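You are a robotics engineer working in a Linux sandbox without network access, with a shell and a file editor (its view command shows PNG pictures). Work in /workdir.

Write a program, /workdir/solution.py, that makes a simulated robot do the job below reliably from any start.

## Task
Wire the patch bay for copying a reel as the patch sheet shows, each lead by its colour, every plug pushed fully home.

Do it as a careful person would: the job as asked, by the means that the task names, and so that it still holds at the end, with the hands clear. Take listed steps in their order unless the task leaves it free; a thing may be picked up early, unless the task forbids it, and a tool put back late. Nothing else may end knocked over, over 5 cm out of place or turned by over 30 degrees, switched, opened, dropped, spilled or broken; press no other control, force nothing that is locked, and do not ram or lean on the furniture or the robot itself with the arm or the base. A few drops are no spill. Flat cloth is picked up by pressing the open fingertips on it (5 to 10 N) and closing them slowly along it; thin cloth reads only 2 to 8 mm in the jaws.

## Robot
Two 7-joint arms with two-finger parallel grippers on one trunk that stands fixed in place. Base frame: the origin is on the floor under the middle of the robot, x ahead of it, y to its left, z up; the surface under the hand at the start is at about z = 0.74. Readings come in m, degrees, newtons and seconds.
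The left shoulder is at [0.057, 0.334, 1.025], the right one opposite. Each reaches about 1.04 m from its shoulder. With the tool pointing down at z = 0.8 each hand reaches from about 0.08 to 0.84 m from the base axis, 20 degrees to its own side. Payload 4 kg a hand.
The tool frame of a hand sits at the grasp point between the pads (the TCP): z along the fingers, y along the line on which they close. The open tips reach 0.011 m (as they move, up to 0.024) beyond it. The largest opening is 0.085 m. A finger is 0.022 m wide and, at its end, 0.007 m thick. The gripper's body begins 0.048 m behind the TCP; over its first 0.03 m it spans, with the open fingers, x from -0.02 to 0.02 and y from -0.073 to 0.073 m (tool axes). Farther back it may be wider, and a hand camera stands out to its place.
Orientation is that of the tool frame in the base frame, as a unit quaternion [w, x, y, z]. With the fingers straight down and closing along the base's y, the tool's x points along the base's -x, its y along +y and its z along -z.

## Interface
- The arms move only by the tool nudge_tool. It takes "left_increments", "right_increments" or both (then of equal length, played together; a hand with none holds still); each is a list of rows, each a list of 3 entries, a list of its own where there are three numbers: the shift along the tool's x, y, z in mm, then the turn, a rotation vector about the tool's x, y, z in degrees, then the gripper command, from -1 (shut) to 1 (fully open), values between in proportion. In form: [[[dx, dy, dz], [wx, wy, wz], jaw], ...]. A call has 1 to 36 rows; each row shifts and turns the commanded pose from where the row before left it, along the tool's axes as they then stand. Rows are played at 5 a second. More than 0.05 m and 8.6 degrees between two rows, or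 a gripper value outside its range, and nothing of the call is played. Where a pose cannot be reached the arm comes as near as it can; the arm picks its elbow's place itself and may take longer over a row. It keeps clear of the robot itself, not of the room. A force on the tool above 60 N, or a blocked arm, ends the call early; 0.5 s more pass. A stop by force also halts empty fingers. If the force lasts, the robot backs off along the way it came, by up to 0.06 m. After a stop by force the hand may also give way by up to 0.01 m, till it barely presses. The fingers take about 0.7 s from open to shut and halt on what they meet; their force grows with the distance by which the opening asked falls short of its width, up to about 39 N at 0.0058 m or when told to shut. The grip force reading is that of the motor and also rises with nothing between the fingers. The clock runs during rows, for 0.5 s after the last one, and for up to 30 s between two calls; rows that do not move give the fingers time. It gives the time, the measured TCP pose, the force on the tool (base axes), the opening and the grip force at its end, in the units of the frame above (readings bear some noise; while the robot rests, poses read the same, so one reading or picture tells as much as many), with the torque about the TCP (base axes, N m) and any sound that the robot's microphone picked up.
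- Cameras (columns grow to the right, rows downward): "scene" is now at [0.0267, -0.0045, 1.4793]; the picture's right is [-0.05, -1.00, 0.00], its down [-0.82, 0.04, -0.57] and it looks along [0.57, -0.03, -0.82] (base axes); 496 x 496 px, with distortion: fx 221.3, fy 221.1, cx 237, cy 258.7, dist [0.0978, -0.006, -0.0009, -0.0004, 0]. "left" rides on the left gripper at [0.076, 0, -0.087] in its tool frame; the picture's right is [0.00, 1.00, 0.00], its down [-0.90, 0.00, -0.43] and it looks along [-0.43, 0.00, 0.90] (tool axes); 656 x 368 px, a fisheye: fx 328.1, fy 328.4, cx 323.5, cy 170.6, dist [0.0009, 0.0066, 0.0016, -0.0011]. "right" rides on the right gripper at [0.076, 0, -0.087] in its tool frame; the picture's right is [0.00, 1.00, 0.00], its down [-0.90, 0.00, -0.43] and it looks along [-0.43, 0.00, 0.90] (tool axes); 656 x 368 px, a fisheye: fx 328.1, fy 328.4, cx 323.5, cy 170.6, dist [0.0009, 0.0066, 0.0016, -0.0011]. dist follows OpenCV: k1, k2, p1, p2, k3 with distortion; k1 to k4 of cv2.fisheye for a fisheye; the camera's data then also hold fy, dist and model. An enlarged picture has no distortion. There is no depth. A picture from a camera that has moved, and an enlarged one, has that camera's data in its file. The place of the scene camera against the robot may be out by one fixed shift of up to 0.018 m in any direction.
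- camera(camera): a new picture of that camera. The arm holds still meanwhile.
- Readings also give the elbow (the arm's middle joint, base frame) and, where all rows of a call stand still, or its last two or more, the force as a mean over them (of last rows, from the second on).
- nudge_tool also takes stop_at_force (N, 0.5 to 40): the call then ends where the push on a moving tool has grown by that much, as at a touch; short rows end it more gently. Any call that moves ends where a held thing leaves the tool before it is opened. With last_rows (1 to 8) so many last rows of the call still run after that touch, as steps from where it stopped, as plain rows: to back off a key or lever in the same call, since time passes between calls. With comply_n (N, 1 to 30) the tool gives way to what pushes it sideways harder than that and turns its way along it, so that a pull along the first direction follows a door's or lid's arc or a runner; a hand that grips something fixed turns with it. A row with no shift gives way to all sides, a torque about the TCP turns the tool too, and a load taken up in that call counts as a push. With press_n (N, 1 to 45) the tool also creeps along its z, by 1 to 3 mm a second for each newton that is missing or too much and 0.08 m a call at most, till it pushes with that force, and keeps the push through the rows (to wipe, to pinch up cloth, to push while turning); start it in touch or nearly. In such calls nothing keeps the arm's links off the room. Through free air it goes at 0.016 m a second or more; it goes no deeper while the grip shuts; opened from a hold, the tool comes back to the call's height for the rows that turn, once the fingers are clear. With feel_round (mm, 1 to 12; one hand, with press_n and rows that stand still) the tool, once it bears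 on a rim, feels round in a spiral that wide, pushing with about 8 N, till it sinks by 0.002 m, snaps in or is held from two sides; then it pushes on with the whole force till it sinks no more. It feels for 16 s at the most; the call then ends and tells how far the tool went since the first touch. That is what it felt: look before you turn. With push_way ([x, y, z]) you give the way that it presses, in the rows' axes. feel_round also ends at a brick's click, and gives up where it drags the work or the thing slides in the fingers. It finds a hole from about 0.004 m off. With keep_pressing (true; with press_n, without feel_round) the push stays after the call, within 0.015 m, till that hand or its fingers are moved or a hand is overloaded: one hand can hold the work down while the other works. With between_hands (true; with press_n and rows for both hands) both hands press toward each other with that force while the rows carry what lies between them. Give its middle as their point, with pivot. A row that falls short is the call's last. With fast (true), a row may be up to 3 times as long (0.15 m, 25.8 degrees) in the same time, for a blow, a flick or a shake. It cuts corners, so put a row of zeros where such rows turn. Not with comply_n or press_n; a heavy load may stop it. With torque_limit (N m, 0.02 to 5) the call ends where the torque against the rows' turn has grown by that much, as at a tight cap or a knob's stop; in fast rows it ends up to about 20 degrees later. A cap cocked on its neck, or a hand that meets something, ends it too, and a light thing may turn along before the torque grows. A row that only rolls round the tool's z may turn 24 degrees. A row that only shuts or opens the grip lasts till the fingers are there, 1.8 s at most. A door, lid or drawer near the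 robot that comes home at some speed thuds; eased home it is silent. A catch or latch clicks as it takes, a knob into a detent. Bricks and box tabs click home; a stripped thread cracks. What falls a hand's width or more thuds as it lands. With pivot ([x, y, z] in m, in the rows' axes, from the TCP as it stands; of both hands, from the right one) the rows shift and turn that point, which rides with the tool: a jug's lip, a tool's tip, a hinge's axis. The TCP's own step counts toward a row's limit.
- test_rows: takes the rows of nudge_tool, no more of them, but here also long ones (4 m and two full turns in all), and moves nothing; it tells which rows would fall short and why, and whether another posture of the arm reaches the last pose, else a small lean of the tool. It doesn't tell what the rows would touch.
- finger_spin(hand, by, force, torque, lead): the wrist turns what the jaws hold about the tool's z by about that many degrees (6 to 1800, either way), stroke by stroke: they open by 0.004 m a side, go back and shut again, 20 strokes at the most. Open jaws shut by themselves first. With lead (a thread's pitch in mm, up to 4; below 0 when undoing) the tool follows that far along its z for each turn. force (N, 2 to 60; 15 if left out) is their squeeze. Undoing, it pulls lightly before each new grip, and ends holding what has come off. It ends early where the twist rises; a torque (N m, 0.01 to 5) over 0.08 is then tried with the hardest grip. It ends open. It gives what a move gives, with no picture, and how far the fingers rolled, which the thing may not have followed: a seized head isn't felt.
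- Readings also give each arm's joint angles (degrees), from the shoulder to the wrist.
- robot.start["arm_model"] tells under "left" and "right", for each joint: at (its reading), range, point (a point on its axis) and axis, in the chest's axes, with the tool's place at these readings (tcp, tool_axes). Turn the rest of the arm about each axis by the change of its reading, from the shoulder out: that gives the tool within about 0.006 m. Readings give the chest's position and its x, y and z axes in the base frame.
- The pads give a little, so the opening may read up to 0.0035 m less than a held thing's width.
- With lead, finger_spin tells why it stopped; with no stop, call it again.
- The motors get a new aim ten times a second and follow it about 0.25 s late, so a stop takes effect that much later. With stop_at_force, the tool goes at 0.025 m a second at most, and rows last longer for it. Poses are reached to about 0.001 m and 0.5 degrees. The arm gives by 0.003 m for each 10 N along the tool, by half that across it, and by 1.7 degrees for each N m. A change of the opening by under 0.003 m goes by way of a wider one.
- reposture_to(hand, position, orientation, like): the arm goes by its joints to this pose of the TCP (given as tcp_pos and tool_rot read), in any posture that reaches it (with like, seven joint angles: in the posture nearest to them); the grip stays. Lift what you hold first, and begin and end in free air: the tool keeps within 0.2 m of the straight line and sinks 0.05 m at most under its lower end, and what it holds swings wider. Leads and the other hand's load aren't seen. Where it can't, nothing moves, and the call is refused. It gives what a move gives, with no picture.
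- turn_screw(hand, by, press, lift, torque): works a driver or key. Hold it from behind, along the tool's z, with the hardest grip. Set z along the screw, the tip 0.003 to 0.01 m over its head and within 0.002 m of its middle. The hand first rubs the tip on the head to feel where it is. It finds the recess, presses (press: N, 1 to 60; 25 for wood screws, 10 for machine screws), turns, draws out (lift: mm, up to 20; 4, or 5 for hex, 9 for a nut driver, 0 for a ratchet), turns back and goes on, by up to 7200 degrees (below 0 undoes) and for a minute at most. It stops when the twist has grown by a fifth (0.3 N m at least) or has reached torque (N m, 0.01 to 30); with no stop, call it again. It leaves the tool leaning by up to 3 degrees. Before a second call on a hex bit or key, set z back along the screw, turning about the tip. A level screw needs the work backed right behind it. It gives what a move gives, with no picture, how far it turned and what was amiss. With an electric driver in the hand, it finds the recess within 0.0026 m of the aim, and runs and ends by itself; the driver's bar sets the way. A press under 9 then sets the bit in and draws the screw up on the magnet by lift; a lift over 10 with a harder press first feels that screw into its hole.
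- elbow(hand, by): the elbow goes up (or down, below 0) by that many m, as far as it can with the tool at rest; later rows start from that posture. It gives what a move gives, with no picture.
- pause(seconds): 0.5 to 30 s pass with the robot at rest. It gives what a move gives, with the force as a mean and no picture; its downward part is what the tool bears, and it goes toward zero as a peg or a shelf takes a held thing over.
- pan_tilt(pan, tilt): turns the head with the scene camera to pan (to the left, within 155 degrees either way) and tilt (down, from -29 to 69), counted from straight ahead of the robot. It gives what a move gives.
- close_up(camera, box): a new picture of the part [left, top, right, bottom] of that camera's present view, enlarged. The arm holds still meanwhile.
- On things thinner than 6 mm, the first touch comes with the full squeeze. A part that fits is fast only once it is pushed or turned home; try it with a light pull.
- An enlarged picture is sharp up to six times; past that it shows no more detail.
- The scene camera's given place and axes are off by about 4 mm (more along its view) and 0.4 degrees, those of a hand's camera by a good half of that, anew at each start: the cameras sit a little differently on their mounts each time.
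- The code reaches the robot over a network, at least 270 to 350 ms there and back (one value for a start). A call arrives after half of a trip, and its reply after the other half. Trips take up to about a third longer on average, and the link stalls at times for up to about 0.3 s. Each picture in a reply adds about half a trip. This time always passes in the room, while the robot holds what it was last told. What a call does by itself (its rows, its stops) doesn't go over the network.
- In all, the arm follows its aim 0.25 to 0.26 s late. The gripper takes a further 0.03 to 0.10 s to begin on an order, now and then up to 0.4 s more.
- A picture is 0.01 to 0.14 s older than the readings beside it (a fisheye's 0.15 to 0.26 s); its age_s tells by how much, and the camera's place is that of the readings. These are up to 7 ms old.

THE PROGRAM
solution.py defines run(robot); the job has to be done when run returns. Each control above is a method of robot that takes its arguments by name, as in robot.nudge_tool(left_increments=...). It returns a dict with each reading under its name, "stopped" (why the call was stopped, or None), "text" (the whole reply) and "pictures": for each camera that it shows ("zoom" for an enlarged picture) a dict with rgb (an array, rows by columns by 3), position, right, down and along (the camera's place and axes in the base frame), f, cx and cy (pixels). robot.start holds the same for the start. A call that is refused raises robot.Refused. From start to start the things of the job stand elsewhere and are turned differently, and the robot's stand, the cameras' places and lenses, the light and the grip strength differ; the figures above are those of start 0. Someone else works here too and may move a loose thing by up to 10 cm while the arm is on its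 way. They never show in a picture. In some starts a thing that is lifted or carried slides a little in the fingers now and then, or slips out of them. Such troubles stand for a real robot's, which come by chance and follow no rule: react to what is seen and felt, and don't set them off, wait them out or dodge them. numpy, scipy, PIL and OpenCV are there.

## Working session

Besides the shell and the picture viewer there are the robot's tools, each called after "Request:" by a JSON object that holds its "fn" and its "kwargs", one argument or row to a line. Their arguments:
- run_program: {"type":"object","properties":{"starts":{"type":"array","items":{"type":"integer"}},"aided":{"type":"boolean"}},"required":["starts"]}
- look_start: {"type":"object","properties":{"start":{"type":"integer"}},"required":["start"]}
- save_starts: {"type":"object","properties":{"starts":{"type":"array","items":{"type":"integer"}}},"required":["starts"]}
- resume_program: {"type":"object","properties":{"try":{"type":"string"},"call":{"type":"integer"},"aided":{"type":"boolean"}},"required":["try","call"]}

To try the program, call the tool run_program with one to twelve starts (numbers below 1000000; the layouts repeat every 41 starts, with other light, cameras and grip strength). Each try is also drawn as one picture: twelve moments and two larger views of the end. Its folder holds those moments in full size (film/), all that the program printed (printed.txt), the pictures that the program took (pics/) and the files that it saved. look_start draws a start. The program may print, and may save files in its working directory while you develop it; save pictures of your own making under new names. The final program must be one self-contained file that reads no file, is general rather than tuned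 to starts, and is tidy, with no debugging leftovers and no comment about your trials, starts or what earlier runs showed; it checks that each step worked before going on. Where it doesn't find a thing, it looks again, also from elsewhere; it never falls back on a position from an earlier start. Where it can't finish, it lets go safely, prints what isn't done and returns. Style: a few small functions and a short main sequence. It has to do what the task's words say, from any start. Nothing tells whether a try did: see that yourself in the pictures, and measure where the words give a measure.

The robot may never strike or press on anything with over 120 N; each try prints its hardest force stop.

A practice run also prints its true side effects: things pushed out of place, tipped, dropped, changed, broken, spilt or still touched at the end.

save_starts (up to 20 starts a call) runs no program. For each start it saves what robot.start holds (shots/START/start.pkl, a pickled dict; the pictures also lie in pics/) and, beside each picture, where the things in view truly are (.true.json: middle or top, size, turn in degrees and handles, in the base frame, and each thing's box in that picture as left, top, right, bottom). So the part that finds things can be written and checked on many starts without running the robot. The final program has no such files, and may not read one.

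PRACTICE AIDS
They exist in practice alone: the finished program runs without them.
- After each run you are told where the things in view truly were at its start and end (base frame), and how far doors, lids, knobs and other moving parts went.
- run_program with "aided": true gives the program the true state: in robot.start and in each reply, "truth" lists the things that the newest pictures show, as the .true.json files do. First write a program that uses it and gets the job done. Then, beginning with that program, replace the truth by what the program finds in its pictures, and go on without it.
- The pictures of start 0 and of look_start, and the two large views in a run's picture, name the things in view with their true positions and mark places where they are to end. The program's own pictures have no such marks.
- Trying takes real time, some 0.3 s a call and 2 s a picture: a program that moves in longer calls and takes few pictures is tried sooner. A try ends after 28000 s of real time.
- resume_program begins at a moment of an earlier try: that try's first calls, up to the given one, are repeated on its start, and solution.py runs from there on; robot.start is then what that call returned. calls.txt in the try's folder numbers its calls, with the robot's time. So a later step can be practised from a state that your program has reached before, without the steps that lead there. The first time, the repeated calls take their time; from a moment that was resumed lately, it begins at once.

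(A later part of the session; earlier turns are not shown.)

```bash
cd /workdir; cat mk.sh; cat dev.py; cat src/a_head.py src/b_vision.py
```

```text
#!/bin/bash
# mk.sh [extra python lines]: development build
cd /workdir
(cat src/*.py; echo; echo '_TRACE="survey calibrate scan inspect take hang catch insert plug_both plug_last put_down regrip held upright check".split()'; cat dev.py; echo "$1") > solution.py
python -m py_compile solution.py


# ================================================================ development hooks
import pickle as _pk, time as _tm, traceback as _tb, functools as _ft
np.set_printoptions(suppress=True, precision=4, linewidth=200)
_log = open("log.txt", "w"); _S = {"t": 0, "n": 0, "truth": None, "calls": 0, "tag": ""}
def print(*a):
    _log.write(f"[{_S['calls']} {_S['t']:.0f}] " + " ".join(str(x) for x in a) + "\n"); _log.flush()
def _fmt(x):
    if isinstance(x, Plug): return f"P({x.centre} h{x.heading:.0f} d{x.dip(x.heading):.0f} s{x.score:.2f}{_err(x)})"
    if isinstance(x, Grip): return f"G({_fmt(x.plug)} open {x.opening} tilt {x.tilt:.0f} along {x.along} turned {x.turned})"
    if isinstance(x, Pose): return f"({x.position} h{x.heading:.0f} d{x.dip:.0f})"
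    if isinstance(x, Hand): return x.side
    if isinstance(x, Place): return f"Place({x.origin} {x.turn:.2f})"
    if isinstance(x, (float, np.floating)): return f"{x:.4g}"
    if isinstance(x, (list, tuple)): return "[" + ", ".join(map(_fmt, x)) + "]"
    if isinstance(x, dict): return "{" + ", ".join(f"{k}: {_fmt(v)}" for k, v in x.items() if not (isinstance(v, list) and not v)) + "}"
    if isinstance(x, (Job, View)): return ""
    if isinstance(x, np.ndarray) and x.size > 12: return f"array{x.shape}"
    return str(x)
def _plugs():
    return np.array([t["centre"] for t in _S["truth"] or [] if t["name"] == "jack plug"]).reshape(-1, 3)
def _err(p):
    T = _plugs()
    if not len(T): return ""
    e = p.centre + 0.009 * p.axis - T
    e = e[np.linalg.norm(e, axis=1).argmin()]
    return f" e{np.round(e * 1000).astype(int).tolist()}"
class _Robot:
    def __init__(s, r): s._r = r; s.start = r.start; s.Refused = r.Refused
    def __getattr__(s, n):
        f = getattr(s._r, n)
        def g(**k):
            _S["calls"] += 1
            try: r = f(**k)
            except s._r.Refused as e: print("REFUSED", n, e); raise
            _S["t"] = r.get("time_s", _S["t"])
            if r.get("pictures"): _S["truth"] = r.get("truth")
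            if n == "test_rows" and "short" in r["text"]: print("  test:", r["text"][:150])
            e = {a: v for a, v in r.items() if not a.startswith(("left", "right", "chest", "head", "text", "time_s", "pictures", "truth", "stopped", "every row")) and "joints allow" not in a}
            if n not in ("close_up", "camera") and (e or (r.get("stopped") and "stop_at_force" not in k)): print("  EXTRA", n, e, r.get("stopped"))
            if n == "nudge_tool":
                h = "left" if "left_increments" in k else "right"
                if np.linalg.norm(r[h + "_force"]) > 3 and "stop_at_force" not in k: print("  FORCE", h, r[h + "_force"], r[h + "_tcp_pos"])
            return r
        return g
def _trace(owner, name):
    f = getattr(owner, name) if not isinstance(owner, dict) else owner[name]
    @_ft.wraps(f)
    def g(*a, **k):
        t = _tm.process_time(); old = _S["tag"]; _S["tag"] = name
        print(">", name, _fmt([x for x in a if not isinstance(x, Job)]))
        try: r = f(*a, **k)
        except Trouble as e: print("!", name, e); raise
        finally: _S["tag"] = old
        if r is not None and name!="scan": print("<", name, _fmt(r), f"cpu {_tm.process_time() - t:.1f}")
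        return r
    if isinstance(owner, dict): owner[name] = g
    else: setattr(owner, name, g)
for _n in list(vars(Job)):
    if _n in _TRACE: _trace(Job, _n)
_look = Camera.look
def _look2(s, point, radius):
    v = _look(s, point, radius); _S["n"] += 1
    name = f"{_S['n']:03d}_{_S['tag']}_{s.name[0]}"
    extra = {h.side: h.frame() for h in _S.get("hands", [])}
    _pk.dump(dict(v.picture, correction=s.correction, grey=s.grey, truth=_S["truth"], point=point, frames=extra), open(name + ".pkl", "wb"))
    print("  pic", name)
    return v
Camera.look = _look2
_hinit = Hand.__init__
def _hinit2(s, *a): _hinit(s, *a); _S.setdefault("hands", []).append(s)
Hand.__init__ = _hinit2
_grip = Hand.grip
def _grip2(s, o):
    w = _grip(s, o); print("  grip", s.side, o, w, s.read("finger_force"), _fmt(s.pose()), s.read("force"), np.round(s.read("joint angles")).astype(int)); return w
Hand.grip = _grip2
_cal = Job.calibrate
def _cal2(s, h, b): _cal(s, h, b); print("  cal", _fmt(h.bay), h.camera.correction, h.camera.grey)
Job.calibrate = _cal2
_run = run
def run(robot):
    try: _run(_Robot(robot))
    except Exception: print(_tb.format_exc()); raise
"""Wire the patch bay as the patch sheet shows.

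Each plug is gripped where it lies with the hand at a slant, stood upright and pushed
into its socket until it snaps. Lengths are in metres and angles in degrees.
"""
from collections import namedtuple
from itertools import product

import cv2
import numpy as np
from scipy.ndimage import map_coordinates
from scipy.optimize import least_squares, minimize
from scipy.spatial.transform import Rotation

TABLE_Z = 0.74
UP = np.array([0.0, 0.0, 1.0])

# The bay: its height, the spacing of its sockets, and the radius of the ring round each.
BAY_HEIGHT, COLUMN_GAP, ROW_GAP, RING = 0.05, 0.047, 0.060, 0.009
SOCKETS = np.array([[(0.5 - row) * ROW_GAP, (2.5 - column) * COLUMN_GAP, 0.0]
                    for row in range(2) for column in range(6)])
BAY_OUTLINE = ((-0.075, 0.075), (-0.150, 0.168))

# A plug: the lengths of its pin, barrel and strain relief, and its radii.
PIN, BARREL, RELIEF = 0.030, 0.034, 0.012
PIN_RADIUS, BARREL_RADIUS, CORD_RADIUS = 0.0031, 0.0075, 0.0023

# The sheet: its size and lean, and its diagram's width and lower and upper edge.
SHEET_WIDTH, SHEET_HEIGHT, SHEET_LEAN = 0.42, 0.297, 30.0
DIAGRAM = (0.395, 0.116, 0.262)

# Each lead's log(red/green) and log(blue/green) against the grey of the table.
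HUES = {"red": (1.1, -0.1), "blue": (-0.37, 0.44), "yellow": (0.10, -0.75),
        "green": (-0.52, -0.41), "white": (0.0, 0.0)}

# The robot: its jaws' opening, a height above all on the table, and an arm's joints at rest.
FULL_OPENING, CLEAR_Z = 0.085, TABLE_Z + 0.36
REST_JOINTS = [-88, 23, -65, 85, 3, 93, 113]

# The grip for plugging in: the hand's tilt against the plug, and the plug's axis and tip in it.
SLANT = 30.0
PLUG_AXIS = np.array([np.sin(np.radians(SLANT)), 0.0, np.cos(np.radians(SLANT))])
TIP = np.array([0.0175, 0.0, 0.0584])

# How far behind the bay's middle the hands may go; the stands are beyond that.
REAR = 0.14
PECKS = [(a * 0.0018, b * 0.0015) for b in (0, 1, -1) for a in (0, 1, -1, 2, -2, 3, -3)]

Grip = namedtuple("Grip", "plug pose opening tilt along turned")


class Plug(namedtuple("Plug", "centre axis score")):
    """The middle of a plug's barrel, the way its pin points, and how well it was seen."""

    @property
    def heading(self):
        return np.degrees(np.arctan2(self.axis[1], self.axis[0]))

    def dip(self, heading):
        return np.degrees(np.arctan2(-self.axis[2], self.axis @ direction(heading)))


class Pose(namedtuple("Pose", "position heading dip")):
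    """A pose of a tool whose jaws are level."""

    def shifted(self, shift):
        return self._replace(position=self.position + shift)

    def raised(self, height):
        return self.shifted(height * UP)

    def withdrawn(self, distance):
        return self.shifted(-distance * direction(self.heading, self.dip))


class Trouble(Exception):
    """A step did not work out."""


def turn_z(angle):
    c, s = np.cos(np.radians(angle)), np.sin(np.radians(angle))
    return np.array([[c, -s, 0.0], [s, c, 0.0], [0.0, 0.0, 1.0]])


def direction(heading, dip=0.0):
    """The unit vector at a heading about z, pointing below the horizontal by dip."""
    h, d = np.broadcast_arrays(np.radians(heading), np.radians(dip))
    return np.stack([np.cos(h) * np.cos(d), np.sin(h) * np.cos(d), -np.sin(d)], axis=-1)


def tool_axes(heading, dip):
    """The tool pointing along direction(heading, dip) with its jaws level; the camera
    is on top at dip 0 and on the side of the heading at dip 90."""
    x, z = direction(heading, dip - 90), direction(heading, dip)
    return np.column_stack([x, np.cross(z, x), z])


def wrap(angle):
    return (angle + 180) % 360 - 180


def unit(vector):
    return vector / np.maximum(np.linalg.norm(vector, axis=-1, keepdims=True), 1e-9)


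class Place:
    """Where an upright thing stands and how it is turned."""

    def __init__(self, x, y, z, turn):
        self.origin, self.turn, self.axes = np.array([x, y, z]), turn, turn_z(turn)

    def to_base(self, points):
        return self.origin + np.asarray(points) @ self.axes.T

    def to_own(self, points):
        return (np.asarray(points) - self.origin) @ self.axes


# ---------------------------------------------------------------- pictures

class View:
    """An enlarged picture and the pose of its camera, corrected by a small shift and turn."""

    def __init__(self, picture, correction=np.zeros(6), grey=np.zeros(2)):
        self.picture, self.grey = picture, grey
        axes = np.column_stack([picture[k] for k in ("right", "down", "along")])
        self.position = picture["position"] + axes @ correction[:3]
        self.axes = axes @ Rotation.from_rotvec(correction[3:]).as_matrix()
        self.f, self.middle = picture["f"], np.array([picture["cx"], picture["cy"]])

    def project(self, points):
        seen = (points - self.position) @ self.axes
        return self.middle + self.f * seen[..., :2] / np.maximum(seen[..., 2:], 1e-3)

    def at_height(self, pixel, z):
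        ray = self.axes @ np.append((pixel - self.middle) / self.f, 1.0)
        return self.position + np.multiply.outer((z - self.position[2]) / ray[2], ray)

    def sample(self, image, points, outside=0.0):
        pixels = self.project(points)
        return map_coordinates(image, [pixels[..., 1], pixels[..., 0]], order=1, cval=outside)

    def tones(self, blur=0.8):
        """Log brightness and hue of each pixel."""
        rgb = cv2.GaussianBlur(self.picture["rgb"].astype(np.float32), (0, 0), blur)
        log = np.log(rgb + 4)
        return log.mean(axis=2), log[..., [0, 2]] - log[..., [1]] - self.grey

    def likeness(self, colour, scale):
        """How much each pixel looks like the lead of that colour, from 0 to 1; scale is
        the number of pixels to a metre where the lead is."""
        brightness, hue = self.tones()
        if colour != "white":
            return hue_likeness(hue, colour).astype(np.float32)
        disc = cv2.getStructuringElement(cv2.MORPH_ELLIPSE, (int(0.026 * scale) | 1,) * 2)
        usual = cv2.medianBlur((40 * brightness).astype(np.uint8), min(int(0.08 * scale), 250) | 1) / 40
        rise = brightness - np.maximum(cv2.morphologyEx(brightness, cv2.MORPH_OPEN, disc), usual)
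        plain = np.clip(2.5 - np.linalg.norm(hue, axis=2) / 0.16, 0, 1)
        return (np.clip(rise / 0.2 - 0.35, 0, 1) * plain).astype(np.float32)


def hue_likeness(hue, colour):
    x, y = np.array(HUES[colour]) / np.sum(np.square(HUES[colour]))
    along, across = hue @ [x, y], np.abs(hue @ [y, -x])
    return np.clip(2.2 * (np.minimum(along, 1.5) - 1.2 * across) - 0.5, 0, 1)


# ---------------------------------------------------------------- the bay

def find_bay(view, around, reach):
    """The place whose twelve socket rings fit the picture best, or None."""
    step = 0.001
    offsets = np.arange(-reach, reach, step)
    plane = around + np.stack(np.broadcast_arrays(offsets[:, None], offsets, 0), axis=-1)
    flat = view.sample(view.tones()[0], plane, outside=5.0).astype(np.float32)
    radius = np.hypot(*np.mgrid[-16:17, -16:17]) * step
    ring, angle = (radius > 0.005) & (radius < 0.008), np.arctan2(*np.mgrid[-16:17, -16:17])
    contrasts = []
    for quarter in range(4):
        around_ring = ((radius > 0.0105) & (radius < 0.014)
                       & (np.cos(angle - quarter * np.pi / 2) > 0.7))
        contrasts.append(cv2.filter2D(flat, -1, ring / ring.sum() - around_ring / around_ring.sum()))
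    ringlike = np.pad(np.clip(np.min(contrasts, axis=0), 0, 0.4), 140)
    n, best = len(offsets), (0.0, None)
    for turn in range(-40, 41):
        shifts = np.round(SOCKETS @ turn_z(turn).T / step).astype(int) + 140
        fit = sum(ringlike[i:i + n, j:j + n] for i, j, _ in shifts) / len(shifts)
        i, j = np.unravel_index(fit.argmax(), fit.shape)
        if fit[i, j] > best[0]:
            best = fit[i, j], Place(*plane[i, j], turn)
    return best[1] if best[0] > 0.2 else None


def ring_pixel(view, brightness, centre):
    """The pixel at the middle of the socket ring near that point, or None."""
    spokes = direction(np.arange(0, 360, 7.5))
    terms = np.column_stack([spokes[:, :2], np.ones(len(spokes))])
    for span in (0.004, 0.002, 0.001):
        radii = RING + np.linspace(-span, span, 41)
        profiles = view.sample(brightness, centre + spokes[:, None] * radii[:, None], np.nan)
        if np.isnan(profiles).any():
            return None
        fall = -np.gradient(profiles, axis=1)
        weights = np.clip(fall - 0.5 * fall.max(axis=1, keepdims=True), 0, None) + 1e-9
        edge = weights @ radii / weights.sum(axis=1)
        good = np.ones(len(spokes), bool)
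        for _ in range(4):
            circle = np.linalg.lstsq(terms[good], edge[good], rcond=None)[0]
            misfit = np.abs(terms @ circle - edge)
            good = misfit <= max(2.5 * np.median(misfit), 5e-5)
        centre = centre + [circle[0], circle[1], 0.0]
    if np.median(misfit) > 1.2e-4 or abs(circle[2] - RING) > 8e-4:
        return None
    return view.project(centre)


def ring_pixels(view, bay):
    """{socket number: pixel} for the rings that the picture shows."""
    brightness = np.exp(view.tones()[0])
    found = {k: ring_pixel(view, brightness, p) for k, p in enumerate(bay.to_base(SOCKETS))}
    return {k: pixel for k, pixel in found.items() if pixel is not None}


def fit_bay_and_camera(sightings, bay, spread):
    """The bay's place and the camera's correction that explain (picture, ring pixels) pairs.

    spread tells how far each of the ten unknowns may be from its first guess."""
    guess = np.r_[bay.origin, bay.turn, np.zeros(6)]

    def misfit(x):
        sockets = Place(*x[:4]).to_base(SOCKETS)
        parts = [View(picture, x[4:]).project(sockets[list(rings)]) - list(rings.values())
                 for picture, rings in sightings if rings]
        return np.r_[np.concatenate(parts).ravel() / 0.3, (x - guess) / spread]

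    x = least_squares(misfit, guess, loss="soft_l1", x_scale=spread).x
    return Place(*x[:4]), x[4:]


# ---------------------------------------------------------------- the sheet

def on_sheet(sheet, right, up):
    """Points of the sheet's face, measured from the middle of its lower edge."""
    lean = np.radians(SHEET_LEAN)
    right, up = np.broadcast_arrays(right, up)
    return sheet.to_base(np.stack([up * np.sin(lean), -right, up * np.cos(lean)], axis=-1))


def dark_quadrangles(view):
    """Corners (clockwise from the upper left) of large dark patches with a bright border."""
    brightness = view.tones()[0]
    paper = cv2.blur(cv2.dilate(brightness, np.ones((21, 21))), (15, 15))
    masks = [brightness < level for level in np.arange(5.3, 3.6, -0.12)]
    for mask in masks + [brightness < paper - drop for drop in (0.3, 0.5)]:
        mask = cv2.morphologyEx(mask.astype(np.uint8), cv2.MORPH_OPEN, np.ones((3, 3)))
        for outline in cv2.findContours(mask, cv2.RETR_LIST, cv2.CHAIN_APPROX_SIMPLE)[0]:
            if cv2.contourArea(outline) > 0.03 * mask.size:
                hull = cv2.convexHull(outline)
                corners = cv2.approxPolyDP(hull, 0.02 * cv2.arcLength(hull, True), True)[:, 0]
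                if len(corners) == 4:
                    yield np.roll(corners, -corners.sum(axis=1).argmin(), axis=0).astype(np.float32)


def dot_colours(view, corners):
    """The colour of each of the diagram's twelve dots; None for an empty one."""
    brightness, hue = view.tones()
    warp = cv2.getPerspectiveTransform(np.float32([[0, 0], [1, 0], [1, 1], [0, 1]]), corners)
    dots = np.float32([[0.154 * (column + 1), row] for row in (0.264, 0.736) for column in range(6)])
    pixels = np.round(cv2.perspectiveTransform(dots[None], warp)[0]).astype(int)
    panels = np.round(cv2.perspectiveTransform(dots[None] + np.float32([0.077, 0]), warp)[0])
    panel = np.median([brightness[int(v), int(u)] for u, v in panels[[0, 1, 2, 3, 4, 6, 7, 8, 9, 10]]])
    colours = []
    for u, v in pixels:
        patch = np.s_[v - 1:v + 2, u - 1:u + 2]
        likeness = {c: hue_likeness(hue[patch], c).mean() for c in HUES if c != "white"}
        likeness["white"] = 0.3 * (brightness[patch].mean() > panel + 0.15)
        colour = max(likeness, key=likeness.get)
        colours.append(colour if likeness[colour] > 0.25 else None)
    return colours


def read_sheet(view):
    """The sheet's place and {colour: (out socket, in socket)}, or None."""
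    width, low, high = DIAGRAM
    right, up = np.array([-1, 1, 1, -1]) * width / 2, np.array([high, high, low, low])
    for corners in dark_quadrangles(view):
        guess = np.r_[view.at_height(corners.mean(axis=0), TABLE_Z + 0.16)[:2] - [0.1, 0], TABLE_Z, 0]
        fit = least_squares(lambda x: np.r_[(view.project(on_sheet(Place(*x), right, up)) - corners).ravel(),
                                            (x[2] - TABLE_Z) / 0.001], guess)
        if np.abs(fit.fun).max() < 8:
            colours = dot_colours(view, corners)
            if all(colours[:6].count(c) == 1 and colours[6:].count(c) == 1 for c in HUES):
                return Place(*fit.x), {c: (colours.index(c), colours.index(c, 6)) for c in HUES}
    return None


# ---------------------------------------------------------------- loose plugs

def plug_pattern(white):
    """Points round a plug as (along, across, end, weight), with weights above zero where
    its colour belongs. Points at an end move outward when the plug is seen aslant."""
    half, side = BARREL / 2, BARREL_RADIUS
    groups = [
        (0.45, [(a, b, 0) for a in np.linspace(-0.012, 0.012, 5) for b in (0.002 - side, 0, side - 0.002)]),
        (0.25, [(e * (half - 0.002), b, e) for e in (-1, 1) for b in (-0.005, 0.005)]),
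        (0.30, [(-half - a, 0, 0) for a in (0.006, 0.010, 0.015, 0.020)]),
        (-0.60, [(a, e * (side + 0.002), 0) for a in np.linspace(-0.012, 0.012, 4) for e in (-1, 1)]),
        (-0.30, [(-half - a, b, -1) for a in (0.003, 0.008) for b in (-0.0062, 0.0062)]),
        (-0.30, [(half + a, b, 1) for a in (0.002, 0.007) for b in (-0.0052, 0.0052)]),
        (-0.15, [(half + PIN + a, 0, 0) for a in (0.004, 0.009)] if white
         else [(half + a, 0, 1) for a in (0.005, 0.012, 0.020)]),
    ]
    return np.array([(*point, weight / len(points)) for weight, points in groups for point in points]).T


class Search:
    """Looks for plugs of one colour in views of the place round a point."""

    def __init__(self, views, colour, point):
        self.views, self.pattern = views, plug_pattern(colour == "white")
        self.scales = [view.f / np.linalg.norm(point - view.position) for view in views]
        self.likeness = [cv2.GaussianBlur(view.likeness(colour, scale), (0, 0), 0.0008 * scale)
                         for view, scale in zip(views, self.scales)]

    def scores(self, centres, axes):
        """How well plugs at those centres and along those axes fit the views, up to 1."""
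        along, across, end, weight = self.pattern
        total = 0.0
        for view, likeness in zip(self.views, self.likeness):
            ray = unit(centres - view.position)
            side = np.cross(axes, ray)
            slant = np.abs(np.sum(axes * ray, axis=-1)) / np.maximum(np.linalg.norm(side, axis=-1), 0.4)
            bulge = end * np.sqrt(np.maximum(BARREL_RADIUS ** 2 - across ** 2, 0)) * slant[..., None]
            points = (centres[..., None, :] + (along + bulge)[..., None] * axes[..., None, :]
                      + across[:, None] * unit(side)[..., None, :])
            total = total + view.sample(likeness, points) @ weight
        return total / len(self.views)

    def thick_spots(self):
        """Pixels of the first view in the middle of patches about as thick as a barrel."""
        radius = BARREL_RADIUS * self.scales[0]
        depth = cv2.distanceTransform((self.likeness[0] > 0.4).astype(np.uint8), cv2.DIST_L2, 5)
        depth = cv2.GaussianBlur(depth, (0, 0), 0.6 * radius)
        peaks = depth >= cv2.dilate(depth, np.ones((int(2 * radius) | 1,) * 2))
        return np.argwhere(peaks & (depth > 0.3 * radius) & (depth < 1.3 * radius))[:, ::-1].astype(float)

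    def refine(self, plug, free=False):
        """The best fit near that plug; its height and dip change only if they are free."""
        side = direction(plug.heading + 90)
        changes = np.zeros((5, 6))
        changes[[0, 1, 3], [0, 1, 2]] = 0.002
        changes[[2, 4], 3:] = 0.1 * side, 0.15 * np.cross(plug.axis, side)
        changes = changes[:5 if free else 3]

        def changed(amounts):
            centre, axis = np.split(np.r_[plug.centre, plug.axis] + amounts @ changes, 2)
            return Plug(centre, unit(axis), float(self.scores(centre, unit(axis))))

        simplex = np.vstack([np.zeros(len(changes)), np.eye(len(changes))])
        return changed(minimize(lambda amounts: -changed(amounts).score, simplex[0], method="Nelder-Mead",
                                options={"initial_simplex": simplex, "xatol": 0.02, "fatol": 1e-4}).x)

    def plugs(self, heights, dips):
        """The plugs in sight at about those heights and dips, best first."""
        axes, found = direction(*np.meshgrid(np.arange(-180, 180, 12.0), dips)).reshape(-1, 3), []
        for pixel in self.thick_spots():
            spots = self.views[0].at_height(pixel, np.array(heights))
            seen = [view.sample(likeness, spots) for view, likeness in zip(self.views, self.likeness)]
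            spots = spots[np.min(seen, axis=0) > 0.3]
            centres = spots[:, None, None] + np.array([-0.006, 0, 0.006])[:, None, None] * axes
            scores = self.scores(centres, np.broadcast_to(axes, centres.shape))
            if scores.size and scores.max() > 0.3:
                i, j, k = np.unravel_index(scores.argmax(), scores.shape)
                found.append(self.refine(Plug(centres[i, j, k], axes[k], 0), free=len(heights) > 1))
        return distinct([plug for plug in found if plug.score > 0.55])


def distinct(plugs):
    """The plugs, best first, without second sightings of the same one."""
    kept = []
    for plug in sorted(plugs, key=lambda plug: -plug.score):
        if all(np.linalg.norm(plug.centre - other.centre) > 0.013 for other in kept):
            kept.append(plug)
    return kept
```

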